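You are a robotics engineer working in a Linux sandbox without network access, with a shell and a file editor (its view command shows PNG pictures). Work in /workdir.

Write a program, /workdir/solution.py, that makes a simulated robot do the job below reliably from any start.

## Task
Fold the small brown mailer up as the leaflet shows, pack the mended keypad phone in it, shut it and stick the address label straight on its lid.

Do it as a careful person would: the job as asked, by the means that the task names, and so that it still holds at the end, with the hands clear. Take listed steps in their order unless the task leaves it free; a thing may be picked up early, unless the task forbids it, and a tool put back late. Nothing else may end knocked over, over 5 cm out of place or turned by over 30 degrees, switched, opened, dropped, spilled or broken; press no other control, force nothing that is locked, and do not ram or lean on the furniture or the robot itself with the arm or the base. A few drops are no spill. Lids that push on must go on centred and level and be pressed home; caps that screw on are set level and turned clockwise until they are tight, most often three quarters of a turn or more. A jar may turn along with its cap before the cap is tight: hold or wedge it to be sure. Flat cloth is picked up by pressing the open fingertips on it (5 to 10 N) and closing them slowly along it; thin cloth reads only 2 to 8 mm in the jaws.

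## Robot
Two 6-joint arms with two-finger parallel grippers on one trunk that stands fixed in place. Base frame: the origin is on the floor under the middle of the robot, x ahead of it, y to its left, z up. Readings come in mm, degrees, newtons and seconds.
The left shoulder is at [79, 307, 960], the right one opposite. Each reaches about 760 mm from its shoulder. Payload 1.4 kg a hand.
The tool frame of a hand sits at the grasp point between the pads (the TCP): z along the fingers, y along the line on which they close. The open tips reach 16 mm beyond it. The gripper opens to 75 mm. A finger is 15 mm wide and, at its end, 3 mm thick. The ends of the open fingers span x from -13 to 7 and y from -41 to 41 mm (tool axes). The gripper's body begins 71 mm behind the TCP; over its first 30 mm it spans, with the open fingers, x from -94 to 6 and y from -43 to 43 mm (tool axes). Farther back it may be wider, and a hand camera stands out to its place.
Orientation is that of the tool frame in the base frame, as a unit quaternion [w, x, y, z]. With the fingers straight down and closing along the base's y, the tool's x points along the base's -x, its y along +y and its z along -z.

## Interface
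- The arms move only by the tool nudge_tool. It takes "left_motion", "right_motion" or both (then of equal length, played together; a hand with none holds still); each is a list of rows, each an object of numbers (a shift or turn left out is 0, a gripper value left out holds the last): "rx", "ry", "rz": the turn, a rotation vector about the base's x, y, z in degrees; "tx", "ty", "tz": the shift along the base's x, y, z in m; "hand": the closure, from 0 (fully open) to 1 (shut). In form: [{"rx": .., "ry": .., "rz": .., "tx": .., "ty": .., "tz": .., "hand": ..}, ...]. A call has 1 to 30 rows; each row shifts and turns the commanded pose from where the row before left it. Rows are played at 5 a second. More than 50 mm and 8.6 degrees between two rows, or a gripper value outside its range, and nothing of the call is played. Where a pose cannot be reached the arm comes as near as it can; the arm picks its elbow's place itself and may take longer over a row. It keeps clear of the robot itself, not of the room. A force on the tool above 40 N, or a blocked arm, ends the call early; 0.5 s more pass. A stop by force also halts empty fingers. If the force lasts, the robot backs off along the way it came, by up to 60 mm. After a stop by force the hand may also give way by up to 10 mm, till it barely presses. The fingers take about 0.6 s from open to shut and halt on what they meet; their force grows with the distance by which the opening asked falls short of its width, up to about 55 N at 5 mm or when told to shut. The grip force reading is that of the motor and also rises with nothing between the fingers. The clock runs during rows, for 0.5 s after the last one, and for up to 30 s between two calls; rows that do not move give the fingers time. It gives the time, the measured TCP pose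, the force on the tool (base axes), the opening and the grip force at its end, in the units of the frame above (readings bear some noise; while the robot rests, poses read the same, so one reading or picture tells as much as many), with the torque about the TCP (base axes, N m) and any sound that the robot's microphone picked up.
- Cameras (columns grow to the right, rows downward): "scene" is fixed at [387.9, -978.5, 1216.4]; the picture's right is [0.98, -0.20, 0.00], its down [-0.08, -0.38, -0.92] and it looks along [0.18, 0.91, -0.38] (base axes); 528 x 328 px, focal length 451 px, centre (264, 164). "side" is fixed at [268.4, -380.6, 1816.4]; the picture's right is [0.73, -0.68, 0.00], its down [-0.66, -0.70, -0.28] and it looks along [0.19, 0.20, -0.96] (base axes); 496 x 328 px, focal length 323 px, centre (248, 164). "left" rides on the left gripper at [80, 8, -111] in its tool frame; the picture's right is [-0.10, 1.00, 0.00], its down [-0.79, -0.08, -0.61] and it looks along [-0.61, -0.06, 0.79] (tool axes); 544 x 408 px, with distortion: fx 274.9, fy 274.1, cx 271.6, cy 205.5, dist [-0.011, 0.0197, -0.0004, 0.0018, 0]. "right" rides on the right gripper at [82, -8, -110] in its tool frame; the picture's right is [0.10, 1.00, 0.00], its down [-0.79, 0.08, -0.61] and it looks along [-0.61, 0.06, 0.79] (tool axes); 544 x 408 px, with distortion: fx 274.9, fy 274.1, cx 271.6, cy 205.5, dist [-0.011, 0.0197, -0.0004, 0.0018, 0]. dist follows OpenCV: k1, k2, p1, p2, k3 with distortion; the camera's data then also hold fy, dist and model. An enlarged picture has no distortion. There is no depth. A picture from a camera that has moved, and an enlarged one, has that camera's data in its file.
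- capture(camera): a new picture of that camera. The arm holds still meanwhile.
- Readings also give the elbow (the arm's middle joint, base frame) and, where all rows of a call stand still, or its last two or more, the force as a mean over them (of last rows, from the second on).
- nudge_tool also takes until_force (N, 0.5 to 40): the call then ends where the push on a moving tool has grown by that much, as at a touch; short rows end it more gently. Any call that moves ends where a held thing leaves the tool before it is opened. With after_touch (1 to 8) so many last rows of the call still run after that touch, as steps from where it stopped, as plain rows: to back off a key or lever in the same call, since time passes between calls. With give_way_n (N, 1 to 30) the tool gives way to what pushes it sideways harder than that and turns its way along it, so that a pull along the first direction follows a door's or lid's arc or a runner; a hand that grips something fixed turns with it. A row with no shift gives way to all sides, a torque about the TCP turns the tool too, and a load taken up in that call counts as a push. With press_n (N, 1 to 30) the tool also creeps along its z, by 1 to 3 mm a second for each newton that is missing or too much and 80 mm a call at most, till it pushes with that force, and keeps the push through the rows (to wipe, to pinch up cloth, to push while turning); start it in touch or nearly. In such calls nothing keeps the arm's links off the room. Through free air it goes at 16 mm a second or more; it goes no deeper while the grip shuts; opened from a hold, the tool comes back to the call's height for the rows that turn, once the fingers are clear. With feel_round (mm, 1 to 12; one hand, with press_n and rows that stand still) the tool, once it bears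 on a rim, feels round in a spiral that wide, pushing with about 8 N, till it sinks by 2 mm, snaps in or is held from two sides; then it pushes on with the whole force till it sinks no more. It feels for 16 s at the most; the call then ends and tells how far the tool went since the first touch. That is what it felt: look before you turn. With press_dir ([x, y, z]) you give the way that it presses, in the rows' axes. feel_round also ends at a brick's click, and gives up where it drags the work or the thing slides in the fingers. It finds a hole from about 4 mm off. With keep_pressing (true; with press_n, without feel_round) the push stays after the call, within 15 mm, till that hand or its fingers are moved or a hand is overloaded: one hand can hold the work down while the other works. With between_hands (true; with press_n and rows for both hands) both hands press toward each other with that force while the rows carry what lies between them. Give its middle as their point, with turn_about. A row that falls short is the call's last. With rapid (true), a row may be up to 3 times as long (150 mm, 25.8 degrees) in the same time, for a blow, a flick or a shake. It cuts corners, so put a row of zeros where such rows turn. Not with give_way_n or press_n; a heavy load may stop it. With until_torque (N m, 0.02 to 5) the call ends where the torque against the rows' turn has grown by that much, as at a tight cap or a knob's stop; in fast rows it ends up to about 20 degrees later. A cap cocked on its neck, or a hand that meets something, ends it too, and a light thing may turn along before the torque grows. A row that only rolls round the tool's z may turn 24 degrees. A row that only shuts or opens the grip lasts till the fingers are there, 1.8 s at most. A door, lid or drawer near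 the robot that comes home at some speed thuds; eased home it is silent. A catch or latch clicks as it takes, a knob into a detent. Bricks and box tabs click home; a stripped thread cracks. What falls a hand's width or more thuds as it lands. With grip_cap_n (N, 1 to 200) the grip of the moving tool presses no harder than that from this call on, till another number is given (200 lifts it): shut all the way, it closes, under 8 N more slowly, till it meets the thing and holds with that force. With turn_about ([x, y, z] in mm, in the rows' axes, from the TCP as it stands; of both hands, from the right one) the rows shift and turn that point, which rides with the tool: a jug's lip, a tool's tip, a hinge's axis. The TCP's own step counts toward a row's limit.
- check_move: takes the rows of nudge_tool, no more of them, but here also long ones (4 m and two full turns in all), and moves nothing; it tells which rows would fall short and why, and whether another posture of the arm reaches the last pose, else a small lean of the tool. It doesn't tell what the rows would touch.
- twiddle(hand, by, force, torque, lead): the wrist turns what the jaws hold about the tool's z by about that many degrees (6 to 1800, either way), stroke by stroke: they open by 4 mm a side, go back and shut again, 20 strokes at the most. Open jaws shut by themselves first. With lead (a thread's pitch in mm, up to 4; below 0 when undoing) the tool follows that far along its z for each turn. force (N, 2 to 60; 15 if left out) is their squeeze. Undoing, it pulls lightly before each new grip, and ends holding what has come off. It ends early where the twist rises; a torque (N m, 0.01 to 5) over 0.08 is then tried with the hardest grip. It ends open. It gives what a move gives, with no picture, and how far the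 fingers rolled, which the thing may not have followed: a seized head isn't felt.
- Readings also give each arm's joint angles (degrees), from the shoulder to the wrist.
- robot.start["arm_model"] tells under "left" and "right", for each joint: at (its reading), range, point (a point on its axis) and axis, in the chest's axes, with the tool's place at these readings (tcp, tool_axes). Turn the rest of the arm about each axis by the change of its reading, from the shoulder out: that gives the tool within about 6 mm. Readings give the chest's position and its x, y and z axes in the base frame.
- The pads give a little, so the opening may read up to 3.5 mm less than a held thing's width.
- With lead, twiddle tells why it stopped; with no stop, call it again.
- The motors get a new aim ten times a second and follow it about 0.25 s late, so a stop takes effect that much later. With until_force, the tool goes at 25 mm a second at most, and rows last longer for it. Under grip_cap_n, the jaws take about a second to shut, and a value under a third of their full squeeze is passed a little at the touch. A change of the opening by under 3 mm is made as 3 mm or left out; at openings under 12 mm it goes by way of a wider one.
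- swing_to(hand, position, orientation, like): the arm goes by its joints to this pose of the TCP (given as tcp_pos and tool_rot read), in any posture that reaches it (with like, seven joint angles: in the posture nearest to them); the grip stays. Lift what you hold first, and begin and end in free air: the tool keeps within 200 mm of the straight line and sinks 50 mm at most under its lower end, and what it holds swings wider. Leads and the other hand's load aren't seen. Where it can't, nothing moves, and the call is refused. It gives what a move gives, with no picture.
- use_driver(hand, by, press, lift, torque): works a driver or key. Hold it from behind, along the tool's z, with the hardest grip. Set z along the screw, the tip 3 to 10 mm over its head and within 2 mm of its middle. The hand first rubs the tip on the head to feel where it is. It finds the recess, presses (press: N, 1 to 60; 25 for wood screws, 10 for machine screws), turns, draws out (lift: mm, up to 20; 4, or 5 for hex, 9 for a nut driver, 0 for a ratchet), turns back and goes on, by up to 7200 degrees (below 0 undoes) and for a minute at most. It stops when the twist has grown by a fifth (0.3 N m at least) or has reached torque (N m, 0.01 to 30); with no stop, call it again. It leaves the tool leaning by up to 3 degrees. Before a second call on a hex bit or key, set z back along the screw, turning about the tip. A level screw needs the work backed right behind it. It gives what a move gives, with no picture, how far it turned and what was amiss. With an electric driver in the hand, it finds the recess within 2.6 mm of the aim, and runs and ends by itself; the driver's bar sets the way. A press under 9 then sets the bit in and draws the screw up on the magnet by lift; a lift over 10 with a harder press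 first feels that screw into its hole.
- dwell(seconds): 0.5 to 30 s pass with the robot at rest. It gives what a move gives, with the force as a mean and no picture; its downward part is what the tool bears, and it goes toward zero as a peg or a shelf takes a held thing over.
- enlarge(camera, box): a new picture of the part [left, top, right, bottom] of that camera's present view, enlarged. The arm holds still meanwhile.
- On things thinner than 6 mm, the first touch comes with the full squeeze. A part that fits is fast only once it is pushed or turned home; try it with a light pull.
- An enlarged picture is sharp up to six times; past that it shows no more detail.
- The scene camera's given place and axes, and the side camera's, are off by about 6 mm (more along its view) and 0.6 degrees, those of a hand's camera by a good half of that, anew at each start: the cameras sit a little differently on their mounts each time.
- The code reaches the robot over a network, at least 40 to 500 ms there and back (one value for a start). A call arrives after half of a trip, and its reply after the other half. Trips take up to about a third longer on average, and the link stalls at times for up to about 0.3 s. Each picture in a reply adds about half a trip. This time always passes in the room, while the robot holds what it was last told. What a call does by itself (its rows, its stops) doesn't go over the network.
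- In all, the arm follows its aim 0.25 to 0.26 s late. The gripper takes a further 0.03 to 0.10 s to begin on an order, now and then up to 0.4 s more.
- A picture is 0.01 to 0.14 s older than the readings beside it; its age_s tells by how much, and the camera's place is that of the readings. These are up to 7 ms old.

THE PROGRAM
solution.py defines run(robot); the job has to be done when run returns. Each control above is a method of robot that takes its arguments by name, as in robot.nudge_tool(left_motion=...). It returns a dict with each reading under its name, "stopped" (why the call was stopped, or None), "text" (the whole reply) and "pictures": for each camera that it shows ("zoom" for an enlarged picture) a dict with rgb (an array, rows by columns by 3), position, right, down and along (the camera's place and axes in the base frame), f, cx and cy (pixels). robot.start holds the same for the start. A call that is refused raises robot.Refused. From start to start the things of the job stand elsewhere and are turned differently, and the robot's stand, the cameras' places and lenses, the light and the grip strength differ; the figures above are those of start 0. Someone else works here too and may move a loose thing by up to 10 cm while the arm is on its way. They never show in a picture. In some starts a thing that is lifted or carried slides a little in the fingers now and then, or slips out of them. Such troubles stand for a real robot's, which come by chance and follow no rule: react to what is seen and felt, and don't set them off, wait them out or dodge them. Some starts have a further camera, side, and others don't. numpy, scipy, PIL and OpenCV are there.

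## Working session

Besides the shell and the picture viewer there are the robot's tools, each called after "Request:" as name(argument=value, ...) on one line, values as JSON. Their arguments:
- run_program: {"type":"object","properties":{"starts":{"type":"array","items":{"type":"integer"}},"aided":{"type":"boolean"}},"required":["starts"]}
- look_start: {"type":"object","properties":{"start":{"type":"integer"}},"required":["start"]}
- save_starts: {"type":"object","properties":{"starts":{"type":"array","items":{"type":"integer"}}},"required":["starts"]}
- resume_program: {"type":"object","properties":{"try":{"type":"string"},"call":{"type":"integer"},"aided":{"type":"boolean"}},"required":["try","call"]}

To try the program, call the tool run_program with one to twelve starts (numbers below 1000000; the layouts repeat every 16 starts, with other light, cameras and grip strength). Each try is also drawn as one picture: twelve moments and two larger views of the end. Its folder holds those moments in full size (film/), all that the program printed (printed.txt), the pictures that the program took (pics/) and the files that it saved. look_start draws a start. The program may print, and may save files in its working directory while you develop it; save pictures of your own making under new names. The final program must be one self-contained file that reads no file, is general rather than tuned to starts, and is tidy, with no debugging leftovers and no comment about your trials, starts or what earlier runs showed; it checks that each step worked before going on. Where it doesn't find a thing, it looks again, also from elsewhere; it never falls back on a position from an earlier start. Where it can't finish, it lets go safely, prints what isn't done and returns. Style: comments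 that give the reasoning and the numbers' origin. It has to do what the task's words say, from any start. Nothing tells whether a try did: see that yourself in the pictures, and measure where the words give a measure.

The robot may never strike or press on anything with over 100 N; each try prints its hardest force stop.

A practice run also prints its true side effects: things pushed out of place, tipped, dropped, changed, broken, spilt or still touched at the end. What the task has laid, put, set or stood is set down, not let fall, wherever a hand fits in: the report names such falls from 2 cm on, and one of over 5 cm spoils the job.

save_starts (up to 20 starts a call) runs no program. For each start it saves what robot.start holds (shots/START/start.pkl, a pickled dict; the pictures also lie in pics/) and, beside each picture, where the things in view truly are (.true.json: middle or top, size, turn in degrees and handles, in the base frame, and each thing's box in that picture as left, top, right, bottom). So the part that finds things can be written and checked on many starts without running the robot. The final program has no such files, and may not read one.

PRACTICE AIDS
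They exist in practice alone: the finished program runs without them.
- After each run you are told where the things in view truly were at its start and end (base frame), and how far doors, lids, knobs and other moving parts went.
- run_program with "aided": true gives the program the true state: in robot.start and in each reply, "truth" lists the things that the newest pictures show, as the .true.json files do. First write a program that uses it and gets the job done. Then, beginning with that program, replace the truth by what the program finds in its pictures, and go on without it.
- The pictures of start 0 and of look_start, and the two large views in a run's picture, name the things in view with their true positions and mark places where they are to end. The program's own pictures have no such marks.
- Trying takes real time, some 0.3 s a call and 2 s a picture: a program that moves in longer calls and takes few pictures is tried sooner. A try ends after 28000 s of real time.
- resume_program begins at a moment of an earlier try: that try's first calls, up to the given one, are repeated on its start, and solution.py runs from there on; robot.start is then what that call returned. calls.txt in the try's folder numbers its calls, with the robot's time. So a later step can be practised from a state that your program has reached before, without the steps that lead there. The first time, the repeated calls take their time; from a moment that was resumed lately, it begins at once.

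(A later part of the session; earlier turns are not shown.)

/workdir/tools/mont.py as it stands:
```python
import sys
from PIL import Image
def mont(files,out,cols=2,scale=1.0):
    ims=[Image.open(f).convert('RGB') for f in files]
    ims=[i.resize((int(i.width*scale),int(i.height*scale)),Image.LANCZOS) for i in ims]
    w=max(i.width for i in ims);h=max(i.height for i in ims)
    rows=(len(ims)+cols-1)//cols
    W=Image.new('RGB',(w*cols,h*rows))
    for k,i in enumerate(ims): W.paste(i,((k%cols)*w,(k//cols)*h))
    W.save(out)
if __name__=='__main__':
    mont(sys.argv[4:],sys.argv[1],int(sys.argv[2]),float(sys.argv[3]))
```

View /workdir/view/a.png

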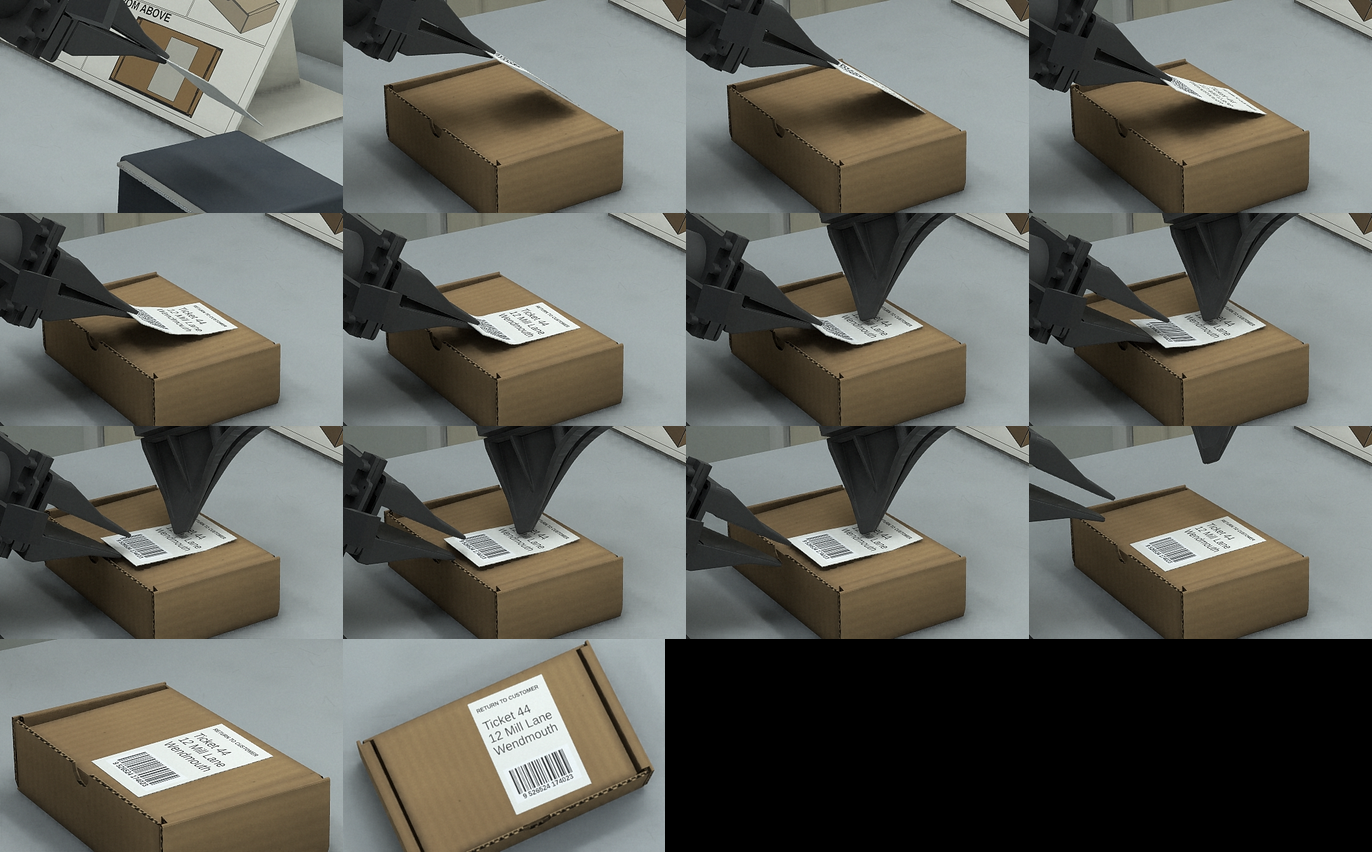

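```bash
cd /workdir && ls shots && python3 tools/mont.py view/a.png 4 0.8 $(for i in $(seq 0 15); do echo shots/$i/pics/000_scene.png; done) && cat tools/layouts.py && python3 tools/layouts.py; ls view
```

```text
0
1
10
11
12
13
14
15
2
3
4
5
6
7
8
9
import sys,json; sys.path.insert(0,'/workdir/dev')
from geo import *
from PIL import Image
tiles=[]
for S in range(16):
    st=pickle.load(open(f'shots/{S}/start.pkl','rb')); cam='side' if 'side' in st['pictures'] else 'scene'; c=st['pictures'][cam]
    k=2.5; xs=np.arange(900,150,-k); ys=np.arange(500,-500,-k); P=np.stack(np.broadcast_arrays(xs[:,None],ys[None],742.),-1)
    uv,z=project(c,campose(c),P); im=cv2.remap(c['rgb'],uv[...,0].astype('f4'),uv[...,1].astype('f4'),cv2.INTER_LINEAR)
    px=lambda p:(int((500-p[1])/k),int((900-p[0])/k))
    for x in (300,400,500,600,700): cv2.line(im,px((x,500)),px((x,470)),(255,0,0),1)
    M=pose(rot([0,0,1],-90),[380,0,743]); cv2.polylines(im,[np.array([px(p) for p in app(M,np.c_[OUT,0*OUT[:,0]])])],True,(0,255,0),1)
    cv2.putText(im,f'{S} {cam}',(5,20),0,.6,(255,255,0),2); tiles.append(im)
Image.fromarray(np.vstack([np.hstack(tiles[4*i:4*i+4]) for i in range(4)])).save('view/a.png')
a.png
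all_scene.png
all_side.png
b.png
blank_rect.npy
pnp.pkl
```

View /workdir/view/a.png

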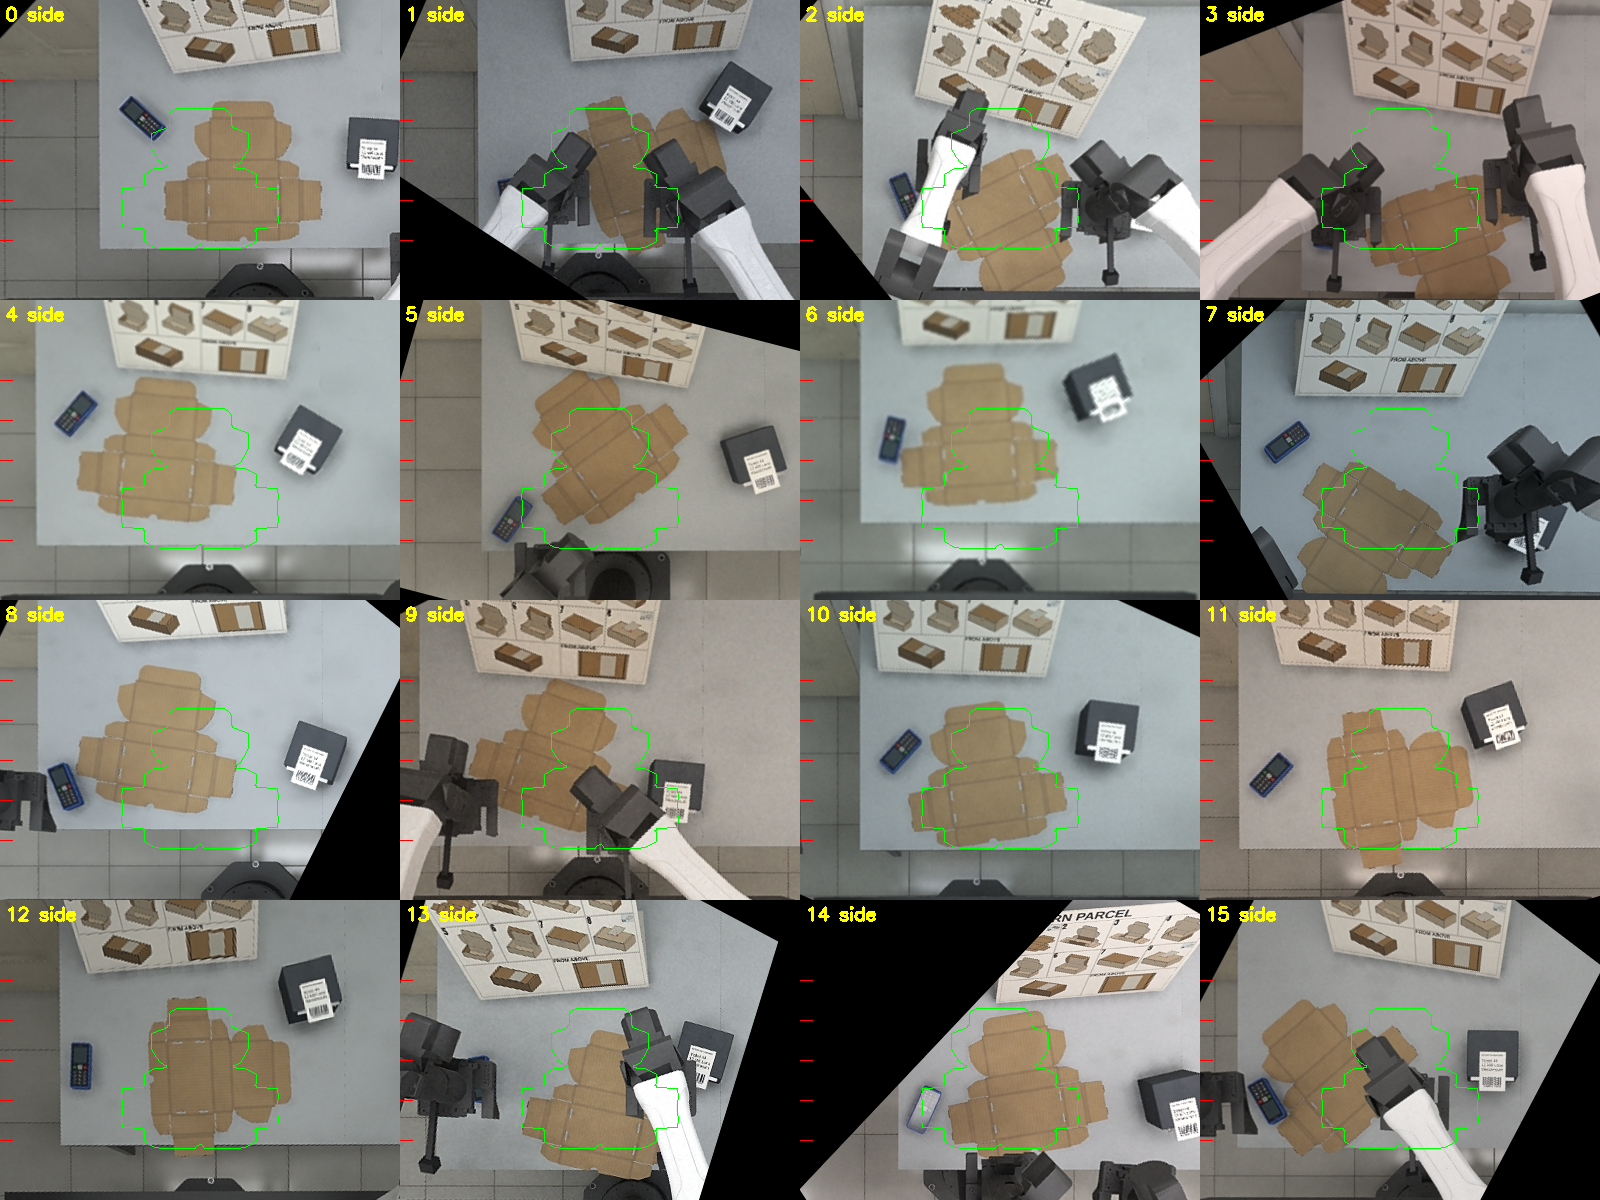

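```bash
cd /workdir && sed -n 184,190p dev/job.py | cut -c1-330; ls runs/037_start10 | head -20; ls runs/037_start10/pics | head -6; for r in 025 037; do echo == $r; sed 's/ | seen.*//' runs/${r}_start10/log.txt | cut -c1-170 | head -42; done
```

```text
    def push_front(s,side,tops,X=22,dwell=()):
        a=s.arm(side); o=s.mate(a); b=s.A['front']; X=X*side; out=np.array([0,-1.,0]); tilt=float(np.interp(b,[15,70],[36,10]))
        e=s.spot('front',X,-102,0,{}); d=min((e[2]-3)/np.cos(tilt*RAD),12); p0=s.edge_path('front',X,-102,{},d,tilt,out); top=max(tops); ths=np.linspace(b,top,9)
        def key(th):
            t=np.clip((th-b)/max(100-b,10),0,1); f=tilt*(1-t); A={'front':th}; dd=np.interp(th,[30,70],[d,max(d,12)])
            p=s.edge_path('front',X,-102,A,dd,f,out) if th<90-f else s.spot('front',X,-102+dd,0,A)
            return p,A,t,np.interp(th,[40,95],[75,36])
calls.txt
ck_back.pkl
ck_back130.pkl
ck_walls.pkl
film
film.png
log.txt
pics
printed.txt
solution.py
217_side.json
217_side.png
220_zoom.json
220_zoom.png
221_side.json
221_side.png
== 025
  drag left [-44.7  -2.4   0.3] want [-41.   -3.3   0. ] [6.2 0.1 3.8]
  drag right [48.4 14.4  0.9] want [34.1  7.9  0. ] [-8.2 -2.6  3.6]
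   [dragged #150] ([411.0, 28.0, 742.0], -76.0, 0) Lin=20 Rin=23 front=22
== checkpoint d call 150 t 218.5
  plan back left [ 73 -21   0  57  -2  -6] {'Lwing': -7, 'phone': -6, 'table': -4}
  plan hold right [ 36 -19  18  46  87] {'tuck': 9, 'front': 11, 'lid': 11}
  !! travel left {'phone': -6, 'table': -4, 'reach': 12}
  plan hold right [ 35 -89  10  10  40] {'table': 25, 'trunk': 64, 'other': 88}
   [seesaw #155] ([411.0, 29.0, 755.0], -76.0, 15) Lin=20 Rin=23 front=14
   [propped #159] ([414.0, 25.0, 762.0], -78.0, 20) Lwing=1 front=18
  hold [ 30.3 -19.7   0.4] [-1.2 -1.1 17.8]
   [held #164] ([419.0, 24.0, 749.0], -80.0, 8) Lwing=21 Rin=23 Rout=2 back=13 front=19 lid=4
  at [-93.8 100.1  58.7] want [-82.2  88.6  71.2] [ 7.8  4.1 -5.6]
   [ #167] ([416.0, 25.0, 745.0], -78.0, 4) Lin=20 Lwing=21 Rout=1 back=42 front=19 lid=6
  at [-76.8  65.7  50.8] want [-70.   43.2  41.4] [ 5.9  3.  -0.5]
   [top 110 #169] ([414.0, 24.0, 741.0], -77.0, 0) Lin=20 Lwing=9 back=82 front=19 lid=3
   [rest #171] ([414.0, 24.0, 741.0], -77.0, 0) Lin=20 Lwing=15 back=67 front=19 lid=3
  note#172 stops so far: 1, the hardest at 40 N | stopped in row 7 (right hand): the force on the tool passed its limit at 40 N (the readings are from after the stop); th
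  at [-77.1  62.4  38.3] want [-70.   35.9  38.9] [-3.8 -0.6  0.8]
   [top 120 #173] ([407.0, 24.0, 741.0], -72.0, 0) Lbear=1 Lin=20 Lwing=15 back=75 front=19 lid=3
   [rest #175] ([401.0, 24.0, 744.0], -66.0, 2) Lbear=1 Lin=20 Lwing=12 back=63 front=19 lid=4
  at [-72.8  31.   31.2] want [-70.   29.2  35.1] [ 2.5  1.5 -4.9]
   [top 130 #178] ([366.0, -9.0, 744.0], -42.0, 1) Lbear=1 Lwing=9 Rout=1 back=52 front=19 lid=2
   [rest #180] ([357.0, -43.0, 744.0], -20.0, 2) Lbear=1 Lwing=9 Rout=1 back=50 front=19 lid=2
== checkpoint back call 182 t 262.1
== 037
  plan back left [62  3 -8 60 -4 -7] {'Lwing': 1, 'Lbear': 2, 'phone': 5}
  plan hold right [ 25 -84  10  10  40] {'table': 25, 'trunk': 67, 'other': 68}
  plan hold right [-24  15  31  10  64] {'other': 11, 'tuck': 16, 'lid': 19}
  plan hold right [-36 -29  24  33  93] {'tuck': 10, 'front': 11, 'table': 16}
   [seesaw #174] ([411.0, 31.0, 766.0], -72.0, 27) Lin=20 front=26
   [propped #178] ([415.0, 26.0, 773.0], -73.0, 15) Lin=20 front=32
  hold [-21.7  17.9   1.6] [-1.7 -2.1 24.3] [  0.3   0.9 -20.4]
   [held #182] ([423.0, 28.0, 741.0], -77.0, 0) Lbear=5 Lin=20 Lwing=4 Rout=1 back=42 front=32
  note#185 the right forearm leant on something, up to 4 N
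  follow  53>32(3.0N e13 p19 f5.3) 53>43(5.2N e5 p20 f5.3) 70>70(6.7N e-2 p23 f5.9)
   [broken #186] ([423.0, 28.0, 741.0], -76.0, 0) Lbear=3 Lin=20 Lwing=-1 back=82 front=32 lid=-4
  hold [-37.3 -31.6   0.9] [-3.  -2.  23.2] [  1.2   0.6 -19.6]
   [held #192] ([421.0, 22.0, 741.0], -79.0, 0) Lbear=1 Lin=20 Lwing=1 Rout=1 back=42 front=32
  follow  54>42(1.1N e9 p15 f0.8) 54>47(3.3N e6 p15 f2.4) 70>64(5.4N e3 p16 f4.6) 86>98(6.9N e-12 p9 f3.7) 102>113(5.4N e-10 p6 f2.1) 118>127(3.9N e-8 p2 f1.1) 130>128(2.
   [130 #200] ([422.0, 22.0, 741.0], -80.0, 0) Lin=20 back=131 front=32
== checkpoint back130 call 200 t 292.9
   [steep #202] ([422.0, 22.0, 741.0], -80.0, 0) Lin=20 back=131 front=32
   [unheld #205] ([408.0, 16.0, 741.0], -75.0, 0) Lin=20 back=113 front=32
  follow  141>139(4.2N e3 p3 f3.3) 152>150(6.3N e4 p6 f6.0) 154>152(7.5N e4 p7 f7.3) 154>152(8.6N e4 p7 f8.7) 154>152(9.7N e4 p7 f9.4) 154>152(10.7N e4 p7 f9.8) 154>153(1
   [top #215] ([407.0, 16.0, 741.0], -75.0, 0) Lbear=-10 Lin=20 back=140 front=32 lid=-6 tuck=-1
   [dwelt #217] ([407.0, 16.0, 741.0], -75.0, 0) Lbear=-11 Lin=20 back=141 front=32 lid=-6 tuck=-1
   [rest #219] ([397.0, 11.0, 742.0], -72.0, 0) Lin=20 back=83 front=32 tuck=-1
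   [ #222] ([397.0, 11.0, 742.0], -72.0, 0) Lin=20 Rin=23
== checkpoint back call 222 t 329.4
  plan front right [44 24 -6 32 15 -4] {'Rwing': 10, 'trunk': 11, 'front': 11}
  plan hold left [-21  17  35  11  92] {'front': 10, 'other': 10, 'lid': 13}
  hold [17.8 12.7 -1.7] [-2.1  2.6 25.1] [  0.2  -0.2 -19.6]
  follow  47>40(1.2N e7 p11 f-1.3) 62>74(3.3N e-9 p3 f0.5) 77>80(2.4N e-2 p3 f0.6) 92>92(2.7N e-1 p1 f0.7) 107>109(3.2N e-1 p1 f1.4) 122>118(3.5N e2 p3 f2.4) 135>129(4.7N
   [135 #235] ([397.0, 11.0, 741.0], -72.0, 0) Rin=23 back=83 front=132
  follow  145>134(8.2N e5 p7 f6.8) 145>138(10.2N e3 p7 f7.3) 154>142(14.5N e6 p8 f12.2) 154>149(16.8N e2 p8 f14.8)
   [top #242] ([397.0, 11.0, 741.0], -72.0, 0) Lfear=-72 Rfear=-68 Rin=23 back=83 front=158
   [rest #244] ([397.0, 11.0, 741.0], -72.0, 0) Lfear=-40 Rfear=-38 back=83 front=94
   [end #251] ([395.0, 12.0, 741.0], -72.0, 0) Lfear=-40 Lin=20 Rfear=-38 Rin=23
== checkpoint walls call 251 t 374.8
```

```bash
cd /workdir && ls && ls dev tools && wc dev/*.py && cat dev/base.py dev/blank.py dev/rig.py
```

```text
dev
pics
runs
shots
solution.py
start0
tools
view
dev:
__pycache__
base.py
blank.py
card.py
ex.py
geo.py
job.py
plan.py
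rig.py
steps.py

tools:
dry.sh
fitarm.py
fitarm2.py
fitarm3.py
fric.py
last.sh
layouts.py
mont.py
outl.py
pnp.py
rect.py
scan.py
   58   164  2944 dev/base.py
   43   125  3036 dev/blank.py
   37   136  2628 dev/card.py
    7    26   286 dev/ex.py
   69   258  3522 dev/geo.py
  527  2321 46785 dev/job.py
   82   287  5499 dev/plan.py
  198   762 12512 dev/rig.py
   94   325  6961 dev/steps.py
 1115  4404 84173 total
import numpy as np, cv2, time, pickle
from scipy.spatial.transform import Rotation as Rot
np.set_printoptions(precision=1,suppress=True,linewidth=200)
HANDS=('left','right')
def rot(axis,deg):
    a=np.asarray(axis,float); return cv2.Rodrigues(a/np.linalg.norm(a)*np.radians(deg))[0]
def rv2R(v): return cv2.Rodrigues(np.asarray(v,float))[0]
def R2rv(R): return Rot.from_matrix(R).as_rotvec()
def pose(R=None,p=(0,0,0)):
    T=np.eye(4); T[:3,3]=p
    if R is not None: T[:3,:3]=R
    return T
def inv(T): return pose(T[:3,:3].T,-T[:3,:3].T@T[:3,3])
def app(T,P): return np.asarray(P,float)@T[:3,:3].T+T[:3,3]
def q2R(q): return Rot.from_quat([q[1],q[2],q[3],q[0]]).as_matrix()
def read_pose(r,h): return pose(q2R(r[h+'_tool_rot']),r[h+'_tcp_pos'])
def diff(A,B): return np.r_[A[:3,3]-B[:3,3],R2rv(A[:3,:3]@B[:3,:3].T)]
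def pd(d): return np.r_[d[:3],np.degrees(d[3:])]
DOWN=np.diag([-1.,1,-1])
IDX=[0,1,3,4,5,6]
class Kin:
    def __init__(s,m):
        s.at=np.radians(m['at'])[IDX]; s.lim=np.radians(m['range'])[IDX]
        s.pt=np.array(m['point'])[IDX]+[0,0,960]; s.ax=np.array(m['axis'])[IDX]; s.ax/=np.linalg.norm(s.ax,axis=1)[:,None]
        s.T0=pose(Rot.from_matrix(np.array(m['tool_axes']).T).as_matrix(),np.array(m['tcp'])+[0,0,960])
    def chain(s,q):
        R=np.eye(3);p=np.zeros(3);pts=np.empty((6,3));axs=np.empty((6,3));Ts=[]
        for i in range(6):
            pts[i]=R@s.pt[i]+p;axs[i]=R@s.ax[i]
            R=R@rv2R(s.ax[i]*(q[i]-s.at[i])); p=pts[i]-R@s.pt[i]; Ts.append(pose(R,p))
        return Ts[-1]@s.T0,pts,axs,Ts
    def fk(s,q): return s.chain(q)[0]
    def jac(s,q):
        T,pts,axs,_=s.chain(q); return T,np.vstack([np.cross(axs,T[:3,3]-pts).T,axs.T])
    def ik(s,T,q,iters=40,clip=True):
        W=np.array([1,1,1,200,200,200.]); q=np.array(q,float)
        for _ in range(iters):
            Tq,J=s.jac(q); e=diff(T,Tq)*W
            if np.abs(e).max()<0.01: break
            J=J*W[:,None]; dq=np.linalg.solve(J.T@J+np.eye(6)*10,J.T@e)
            q=q+dq*min(1,0.4/np.abs(dq).max())
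            if clip: q=np.clip(q,s.lim[:,0],s.lim[:,1])
        return q,np.linalg.norm(diff(T,s.fk(q))*W)
def read_q(r,h): return np.radians(r[h+'_joint angles'])[IDX]
def tool(z,x=None,y=None):
    z=np.array(z,float); z/=np.linalg.norm(z)
    if x is not None:
        x=np.array(x,float); x-=z*(x@z); x/=np.linalg.norm(x); y=np.cross(z,x)
    else:
        y=np.array(y,float); y-=z*(y@z); y/=np.linalg.norm(y); x=np.cross(y,z)
    return np.stack([x,y,z],1)
def campose(c): return pose(Rot.from_matrix(np.stack([c['right'],c['down'],c['along']],1)).as_matrix(),c['position'])
def project(c,T,P):
    d=app(inv(T),P); x=d[...,0]/d[...,2]; y=d[...,1]/d[...,2]
    if 'dist' in c:
        k1,k2,p1,p2,k3=c['dist']; r2=np.minimum(x*x+y*y,3); k=1+k1*r2+k2*r2*r2+k3*r2**3
        x,y=x*k+2*p1*x*y+p2*(r2+2*x*x), y*k+p1*(r2+2*y*y)+2*p2*x*y
    return np.stack([c['f']*x+c['cx'],c.get('fy',c['f'])*y+c['cy']],-1),d[...,2]
from base import *
from scipy.optimize import least_squares
# right half of the outline, from the front notch to the tuck flap's middle
HALF=[(0,-91.1),(5.6,-92.6),(9.6,-96.6),(11.1,-102),(90.8,-102),(90.8,-100),(114,-98.4),(140,-84.4),(140,-60.5),(137,-57.3),
      (137,-55.1),(142,-55.1),(142,-51.6),(194.3,-48.5),(194.3,-38),(196.4,-36.5),(196.4,-20.5),(194.3,-19),(194.3,19),(196.4,20.5),(196.4,36.5),(194.3,38),(194.3,48.5),(142,51.6),(142,55.1),(137,55.1),
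      (137,57.3),(140,60.5),(140,84.4),(114,98.4),(90.8,100),(90.8,101.5),(83,101.5),(83,105.5),(89,106.8),(100,113.9),(109.6,126.3),(116.4,139.3),(121,149.3),(121,186.5),(82.4,200.2),(82.4,206.3),(77.5,206.3),(77.5,228.5),(75.2,235.8),(70.8,242),(64.6,246.2),(57.5,248.4),(0,248.4)]
OUT=np.array(HALF+[(-x,y) for x,y in HALF[-2:0:-1]])
def samples(poly,step=4,closed=True):
    P=[];N=[]
    for a,b in zip(poly,np.roll(poly,-1,0)):
        L=np.linalg.norm(b-a)
        if L<5: continue
        t=(b-a)/L; n=max(1,int(L/step))
        for k in range(n): P.append(a+(b-a)*(k+.5)/n);N.append([t[1],-t[0]])
    return np.array(P),np.array(N)
def brown(rgb):
    f=rgb.astype(np.float32)+4
    return np.log(f[...,0]/f[...,2])
def bil(img,uv):
    return cv2.remap(img,uv[...,0].astype(np.float32),uv[...,1].astype(np.float32),cv2.INTER_LINEAR,borderMode=cv2.BORDER_REPLICATE)
def fit_cam(c,Tc,off=0.5,ret=False,outline=None):
    """Tc: camera pose in the blank frame (top face z=0)"""
    P,N=samples(OUT if outline is None else outline); P3=np.c_[P,0*P[:,0]]; Q3=np.c_[P+N,0*P[:,0]]; T3=np.c_[P+N[:,::-1]*[-1,1],0*P[:,0]]
    rgb=c['rgb'].astype(np.float32); H,W=rgb.shape[:2]
    B=cv2.GaussianBlur(brown(c['rgb']),(0,0),0.7); lum=cv2.GaussianBlur(rgb.mean(2),(0,0),1)
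    dark=cv2.morphologyEx((rgb.max(2)<60).astype(np.uint8),cv2.MORPH_OPEN,np.ones((5,5))); dark=cv2.dilate(dark,np.ones((9,9))).astype(np.float32)
    D=cv2.GaussianBlur(rgb[...,0]-rgb[...,2],(0,0),0.6)
    for rng_ in (40,25,12,6,4,3,3):
        uv,z=project(c,Tc,P3); t=project(c,Tc,T3)[0]-uv; t/=np.linalg.norm(t,axis=1)[:,None]; n=t[:,::-1]*[1,-1]
        n*=np.sign(((project(c,Tc,Q3)[0]-uv)*n).sum(1))[:,None]
        ok=(z>20)&(uv[:,0]>4)&(uv[:,0]<W-4)&(uv[:,1]>4)&(uv[:,1]<H-4)
        s=np.arange(-rng_-1,rng_+1.01,0.25); pts=uv[:,None]+s[None,:,None]*n[:,None]-off
        pr=bil(D,pts); g=(pr[:,:-8]-pr[:,8:]); g=g*(bil(dark,pts)[:,4:-4]<0.5); sm=s[4:-4]
        k=g.argmax(1); gm=g.max(1); w=np.clip(g-0.6*gm[:,None],0,None)*(np.abs(sm[None]-sm[k][:,None])<2.5); d=(w*sm).sum(1)/(w.sum(1)+1e-9)
        ok&=(gm>12)&(bil(dark,(uv+d[:,None]*n)[None])[0]<0.1)
        tgt=uv+d[:,None]*n
        def res(x): return ((project(c,Tc@pose(rv2R(x[3:]/200),x[:3]),P3[ok])[0]-tgt[ok])*n[ok]).sum(1)
        r=least_squares(res,np.zeros(6),loss='cauchy',f_scale=max(0.4,rng_/8))
        Tc=Tc@pose(rv2R(r.x[3:]/200),r.x[:3])
    e=res(r.x*0)
    fit_cam.info=r.jac.T@r.jac
    if ret: return Tc,P[ok],N[ok],e,np.abs(((project(c,Tc,Q3)[0]-uv)*n).sum(1))[ok]
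    return Tc,np.median(np.abs(e)),ok.sum()
from blank import *
TABLE=740.; CARD=3.
RAD=np.pi/180
SAG=np.array([0,.045,-.07,.72,.85,0])*RAD
SLACK=np.array([-.165,-.07,-.04,-.02,-.06,-.03])*RAD
BAND=np.array([.2,1.0,.95,.75,.7,.6])*RAD
KP=np.array([80,80,80,10,10,10.])
TIP=np.array([0,0,16.])
def interp(A,B,n):
    d=diff(B,A); return [pose(rv2R(d[3:]*k/n)@A[:3,:3],A[:3,3]+d[:3]*k/n) for k in range(1,n+1)]
def line(A,B,step=30,turn=6):
    d=diff(B,A); return interp(A,B,int(max(1,np.ceil(np.linalg.norm(d[:3])/step),np.ceil(np.linalg.norm(d[3:])/RAD/turn))))
def at(R,p,pt=TIP): return pose(R,np.asarray(p,float)-R@np.asarray(pt,float))
class Arm:
    def __init__(s,name,st):
        s.name=name; s.kin=Kin(st['arm_model'][name]); s.side=1 if name=='left' else -1
        s.q=s.kin.ik(read_pose(st,name),read_q(st,name),clip=False)[0]
        s.qc=s.q.copy(); s.Tc=read_pose(st,name)
        s.X=inv(s.Tc)@campose(st['pictures'][name])
        s.x=np.zeros(18); s.x[16]=-0.9; s.setcal(s.x)
        s.bias=np.zeros(6); s.band=BAND.copy(); s.P=np.tile(np.diag([.4,.2])**2*RAD**2,(6,1,1)); s.extra=np.zeros(6)
        s.dir=np.zeros(6); s.goal=s.pose(); s.qg=s.q.copy(); s.width=st[name+'_width']; s.grip=0.
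    def setcal(s,x):
        s.x=x; O=pose(None,s.kin.pt[0]); s.base=O@pose(rv2R(x[15:18]*RAD),x[12:15])@inv(O); s.zero=x[:6]*RAD; s.mount=s.X@pose(rv2R(x[9:12]*RAD),x[6:9])
    def gravity(s,q):
        T,pts,axs,_=s.kin.chain(q)
        c=np.array([(pts[1]+pts[2])/2,(pts[2]+pts[3])/2,pts[4],pts[5],app(T,[-45,0,-110])]); m=np.array([1.47,.98,.47,.40,.55])
        d=((c[None]-pts[:,None])*(m*(np.arange(1,6)>=np.arange(6)[:,None]))[...,None]).sum(1)/1000
        return -9.81*(axs[:,0]*d[:,1]-axs[:,1]*d[:,0])
    def load(s,q,qc):
        d=qc-q-s.bias; b=s.bandat(q); return KP*(d-np.clip(d,-b,b))
    def bend(s,q,qc): return SAG*(s.gravity(q)-s.load(q,qc))+SLACK*np.clip((qc-q)/BAND,-1,1)
    def stiffness(s,pt,n):
        T,J=s.kin.jac(s.q); t=J.T@np.r_[n,np.cross(T[:3,:3]@pt,n)]; return 1000/(t*t*(1/KP+SAG)).sum()
    def felt(s,pt=TIP):
        T,J=s.kin.jac(s.q); A=(J[:3]+np.cross(J[3:].T,T[:3,:3]@pt).T).T/1000; w=1/(KP*BAND)
        return np.linalg.lstsq(A*w[:,None],s.load(s.q,s.qc)*w,rcond=None)[0]
    def pose(s): return s.base@s.kin.fk(s.q+s.zero+s.bend(s.q,s.qc))
    def tip(s): return app(s.pose(),TIP)
    def solve(s,T,seed):
        o=s.zero+SAG*s.gravity(seed); q,e=s.kin.ik(inv(s.base)@T,seed+o); return q-s.zero-SAG*s.gravity(q),e
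    def bandat(s,q):
        d=s.band.copy(); d[1]+=0.13*RAD*(abs(s.gravity(q)[1])-7); return d
    def plan(s,path,forces):
        qs=s.q.copy(); sg=s.dir.copy(); q=s.qg; out=[]; s.moved=np.zeros(6); s.worst=0
        for T,F in zip(path,forces):
            q,e=s.solve(T,q); s.worst=max(s.worst,e); dq=q-SLACK*np.sign(q-qs)*0-qs; mv=np.abs(dq)>0.12*RAD
            s.moved=np.where(mv&(np.sign(dq)!=sg),0,s.moved)+np.abs(dq)*mv
            sg=np.where(mv,np.sign(dq),sg); qs=np.where(mv,q,qs)
            J=s.kin.jac(q)[1]; r=T[:3,:3]@(F[3:6] if len(F)>3 else TIP); tq=F[6:9] if len(F)>6 else 0; F=F[:3]
            out.append(q+s.bias+s.extra+sg*(s.bandat(q)*0.9-SLACK)+(J.T@np.r_[F,np.cross(r,F)+tq])/1000*(1/KP+SAG))
        s.dir=sg; s.qg=q; s.goal=path[-1]; s.push=forces[-1]
        return out
    def read(s,r):
        s.q0=s.q; s.q=s.kin.ik(read_pose(r,s.name),read_q(r,s.name),clip=False)[0]; s.width=r[s.name+'_width']; s.force=np.array(r[s.name+'_ft_force'])
    def resync(s,r):
        s.Tc=read_pose(r,s.name); s.qc=s.q.copy(); s.qg=s.q.copy(); s.goal=s.pose(); s.dir=np.zeros(6)
    def learn(s):
        d=s.bandat(s.q)
        if np.abs(s.qc-s.q-s.bias-s.dir*d).max()>4*RAD: log('  !! off its command',s.name,(s.qc-s.q)/RAD)
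        for i in range(6):
            s.P[i]+=np.diag([.12,.03])**2*RAD**2
            if s.moved[i]>0.8*RAD:
                H=np.array([1,s.dir[i]]); k=s.P[i]@H/(H@s.P[i]@H+(.2*RAD)**2); e=s.qc[i]-s.q[i]-s.bias[i]-s.dir[i]*d[i]
                e=np.clip(e,-RAD,RAD); s.bias[i]+=k[0]*e; s.band[i]+=k[1]*e; s.P[i]-=np.outer(k,H@s.P[i])
class Rig:
    def __init__(s,robot):
        s.robot=robot; st=robot.start; s.arms={h:Arm(h,st) for h in HANDS}; s.calls=0; s.last=st; s.cams={k:v for k,v in st["pictures"].items() if k not in HANDS}; s.left=s.arms['left']; s.right=s.arms['right']
    def __getstate__(s): return {k:v for k,v in s.__dict__.items() if k not in('robot',)}
    def call(s,name,**kw):
        r=getattr(s.robot,name)(**kw); s.calls+=1
        if 'left_tcp_pos' in r:
            s.last=r
            for a in s.arms.values(): a.read(r)
        return r
    def capture(s,cam):
        r=s.call('capture',camera=cam); s.truth=r.get('truth'); return r['pictures'][cam]
    def play(s,paths,grip={},force={},free=True,rest=1,again=4,**kw):
        """paths: hand -> list of true tool poses; grip: hand -> opening mm (or list); force: hand -> N the tip exerts (or list)"""
        n=max(len(p) for p in paths.values()); cmd={}; gr={}; full={}; Fs={}; idx=[]
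        for h,p in paths.items():
            a=s.arms[h]; p=list(p)+[p[-1]]*(n-len(p)); F=np.array(force.get(h,[0,0,0]),float); F=np.tile(F,(n,1)) if F.ndim==1 else np.vstack([F]+[F[-1:]]*(n-len(F)))
            full[h]=p; Fs[h]=F; qs=a.plan(p,F); cmd[h]=[a.Tc]+[a.kin.fk(q) for q in qs]; a.qc=qs[-1]
            if a.worst>2: log('  !! %s short by %.0f'%(h,a.worst)); assert a.worst<15
            g=grip.get(h); g=[a.grip]*n if g is None else [1-g/75]*n if np.isscalar(g) else [1-v/75 for v in list(g)+[g[-1]]*(n-len(g))]
            gr[h]=np.clip(g,0,1); a.grip=gr[h][-1]; a.Tc=cmd[h][-1]
        rows={h:[] for h in paths}
        for k in range(n):
            ds={h:diff(cmd[h][k+1],cmd[h][k]) for h in paths}
            m=int(max(max(np.ceil(np.linalg.norm(d[:3])/49),np.ceil(np.linalg.norm(d[3:])/RAD/8.5),1) for d in ds.values()))
            idx+=[k]*m
            for h,d in ds.items():
                rows[h]+=[dict(zip(('tx','ty','tz','rx','ry','rz','hand'),map(float,np.r_[d[:3]/m/1000,d[3:]/RAD/m,gr[h][k]])))]*m
        for h in paths: rows[h]+=[{'hand':float(gr[h][-1])}]*rest
        N=len(rows[h])
        for k in range(0,N,30):
            r=s.call('nudge_tool',**{h+'_motion':rows[h][k:k+30] for h in paths},**kw)
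            note=[l for l in r.get('text','').split('\n') if l and not l.startswith(('t:','left_','right_','chest')) and 'joints allow' not in l]
            note=[l for l in note if not l.startswith('stops so far')]
            if note: log('  note#%d'%s.calls,' | '.join(note)[:600])
            if r['stopped']:
                for h,a in s.arms.items():
                    if h not in paths and np.any(getattr(a,'push',0)): full[h]=[a.goal]*n; gr[h]=np.full(n,a.grip); Fs[h]=np.tile(a.push,(n,1))
                    a.resync(r)
                if 'left the tool' in r['stopped'] and again:
                    i=(idx+[n-1]*30)[k+int(r['stopped'].split('row ')[1].split()[0])-1]
                    return s.play({h:full[h][i:] for h in full},{h:list(75*(1-gr[h][i:])) for h in full},{h:Fs[h][i:] for h in full},False,rest,again-1,**kw)
                break
        if free and not r['stopped']:
            for h in paths: s.arms[h].learn()
        return r
    def move(s,goals,step=30,turn=6,**kw):
        return s.play({h:line(s.arms[h].goal,T,step,turn) for h,T in goals.items()},**kw)
    def err(s,h,pt=TIP):
        a=s.arms[h]; return app(a.pose(),pt)-app(a.goal,pt)
    def settle(s,hands,tol=1.2,n=4,mask=(1,1,1),force={},**kw):
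        for _ in range(n):
            todo=[h for h in hands if np.linalg.norm(s.err(h)*mask)>tol]
            if not todo: return True
            for h in todo:
                a=s.arms[h]; e=a.qg-SLACK*a.dir-a.q
                a.extra+=np.where(e*a.dir>0,e,0)
            s.play({h:[s.arms[h].goal] for h in todo},free=False,force=force,**kw)
        return False
    def views(s,h,M,n=7,seed=0):
        a=s.arms[h]; rng=np.random.default_rng(seed); c=app(M,[0,30,0]); out=[]; cand=[]
        while len(cand)<60:
            az=rng.uniform(-30,110)*-a.side; R=rot([0,0,1],az)@rot([0,1,0],-rng.uniform(-15,45))@rot([1,0,0],rng.uniform(-30,30))@DOWN
            al=R@np.array([-0.45,0,0.89]); p=c+[*rng.uniform(-40,40,2),0]-al*rng.uniform(200,290)/-al[2]-R@np.array([80,0,-111.])
            if p[2]<860 or p[0]<200 or p[0]>520 or p[1]*a.side>330: continue
            T=pose(R,p); q,e=a.solve(T,a.q)
            if e>1 or np.min(np.minimum(q-a.kin.lim[:,0],a.kin.lim[:,1]-q))<0.15: continue
            cand.append((T,q))
        Q=np.array([q for _,q in cand]); Q=(Q-Q.mean(0))/Q.std(0); pick=[int(np.argmax((Q**2).sum(1)))]
        while len(pick)<n: pick.append(int(np.argmax(np.min([((Q-Q[k])**2).sum(1) for k in pick],0))))
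        pick.sort(key=lambda k:cand[k][1][5])
        return [cand[k][0] for k in pick]
    def calibrate(s,M):
        obs=[]
        for h,a in s.arms.items():
            for T in s.views(h,M):
                s.move({h:T},step=40,turn=7,grip={h:0},rest=2); c=s.capture(h)
                Tc,med,n=fit_cam(c,inv(M)@a.pose()@a.mount)
                if med<0.3 and n>100: obs.append((a,a.q+a.bend(a.q,a.qc),Tc,fit_cam.info))
                else: log('  bad view',h,med,n)
            s.home([h])
        M=s.solve_cal(M,obs); return M
    def solve_cal(s,M0,obs):
        sig=np.r_[2,2,1,np.tile(np.r_[[2]*6,3,3,3,.3,.3,.3,10,10,5,1,1,1],2)]; x0=np.zeros(39); x0[3+16]=x0[21+16]=-0.9; x=x0.copy()
        for it in range(4):
            M=M0@pose(rot([0,0,1],x[2]),[x[0],x[1],0]); A=[];b=[];R=[]
            for k,a in enumerate(s.arms.values()): a.setcal(x[3+18*k:21+18*k].copy())
            for a,q,Tc,info in obs:
                T,J=a.kin.jac(q+a.zero); T=a.base@T; C=T@a.mount
                def local(J,p0): return np.vstack([C[:3,:3].T@(J[:3]+np.cross(J[3:].T,C[:3,3]-p0).T),C[:3,:3].T@J[3:]*200])
                Jq=local(J,T[:3,3])*RAD; B=np.zeros((6,39)); k=3+18*HANDS.index(a.name); unit=np.diag([1,1,1,RAD,RAD,RAD])
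                B[:,k:k+18]=np.hstack([Jq,np.diag([1,1,1]+[200*RAD]*3),local(unit,a.kin.pt[0])])
                JM=np.zeros((6,3));JM[:3,:2]=M[:3,:2];JM[5,2]=RAD; B[:,:3]=-local(JM,M[:3,3])
                D=inv(C)@M@Tc; e=np.r_[D[:3,3],R2rv(D[:3,:3])*200]
                Lw=np.linalg.inv(np.linalg.cholesky(np.linalg.inv(info)*.36+Jq@Jq.T*.05**2+np.eye(6)*.01))
                A.append(Lw@B);b.append(Lw@e);R.append(pd(diff(M@Tc@inv(a.mount),T)))
            x=x+np.linalg.lstsq(np.vstack(A+[np.diag(1/sig)]),np.concatenate(b+[(x0-x)/sig]),rcond=None)[0]
        for a in s.arms.values(): a.goal=a.pose(); a.qg=a.q.copy(); log('cal',a.name,a.x)
        log('cal rms',np.round(np.sqrt((np.array(R)**2).mean(0)),2).tolist(),len(obs))
        return M
    def home(s,hands=HANDS):
        s.move({h:pose(s.arms[h].goal[:3,:3],np.r_[s.arms[h].goal[:2,3],max(s.arms[h].goal[2,3],920)]) for h in hands},step=40,rest=0)
        s.move({h:pose(DOWN,[280,s.arms[h].side*400,980]) for h in hands},step=45,turn=7)
LOG=[]
def log(*a):
    with open('log.txt','a') as f: print(*a,file=f)
def save(rig,name,**kw):
    pickle.dump((rig,kw),open(f'ck_{name}.pkl','wb')); log('== checkpoint',name,'call',rig.calls,'t',rig.last['t'])
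def load(robot,path):
    rig,kw=pickle.load(open(path,'rb')); rig.robot=robot; return rig,kw
def true_mailer(truth):
    m=[t for t in truth if t['name']=='small brown mailer'][0]
    return pose(rot([0,0,1],m['yaw']),m['centre'][:2]+[TABLE+CARD])
def fit_fixed(c,M):
    """fixed camera's pose in the world from the flat blank"""
    return M@fit_cam(c,inv(M)@campose(c))[0]
SHORT={'right ':'R','left ':'L','front ':'f','back ':'b','inner wall':'in','outer wall':'out','wall top':'top','lid wing':'wing','tuck flap':'tuck','fwall':'front','bwall':'back'}
def angles(g,tag='',cams=('side',)):
    A={};m=None
    for c in cams:
        g.capture(c)
        for t in g.truth or []:
            if 'now' in t:
                n=t['name'][19:]
                for k,v in SHORT.items(): n=n.replace(k,v)
                A[n]=int(t['now'])
            if t['name']=='small brown mailer': m=t; g.mtruth=[t]
    log('   [%s #%d]'%(tag,g.calls),m and (m['centre'],m['yaw'],m['tilt']),' '.join('%s=%d'%kv for kv in sorted(A.items()) if abs(kv[1])>0),'| seen',len(A))
    return A
def zoom(g,cam,P,half):
    c=g.cams[cam]; uv=project(c,campose(c),np.array(P,float))[0]; H,W=c['rgb'].shape[:2]; w=half*W/H
    u=np.clip(uv[0],w,W-w); v=np.clip(uv[1],half,H-half)
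    r=g.call('enlarge',camera=cam,box=[int(u-w),int(v-half),int(u+w),int(v+half)]); g.truth=r.get('truth'); return r['pictures']['zoom']
```

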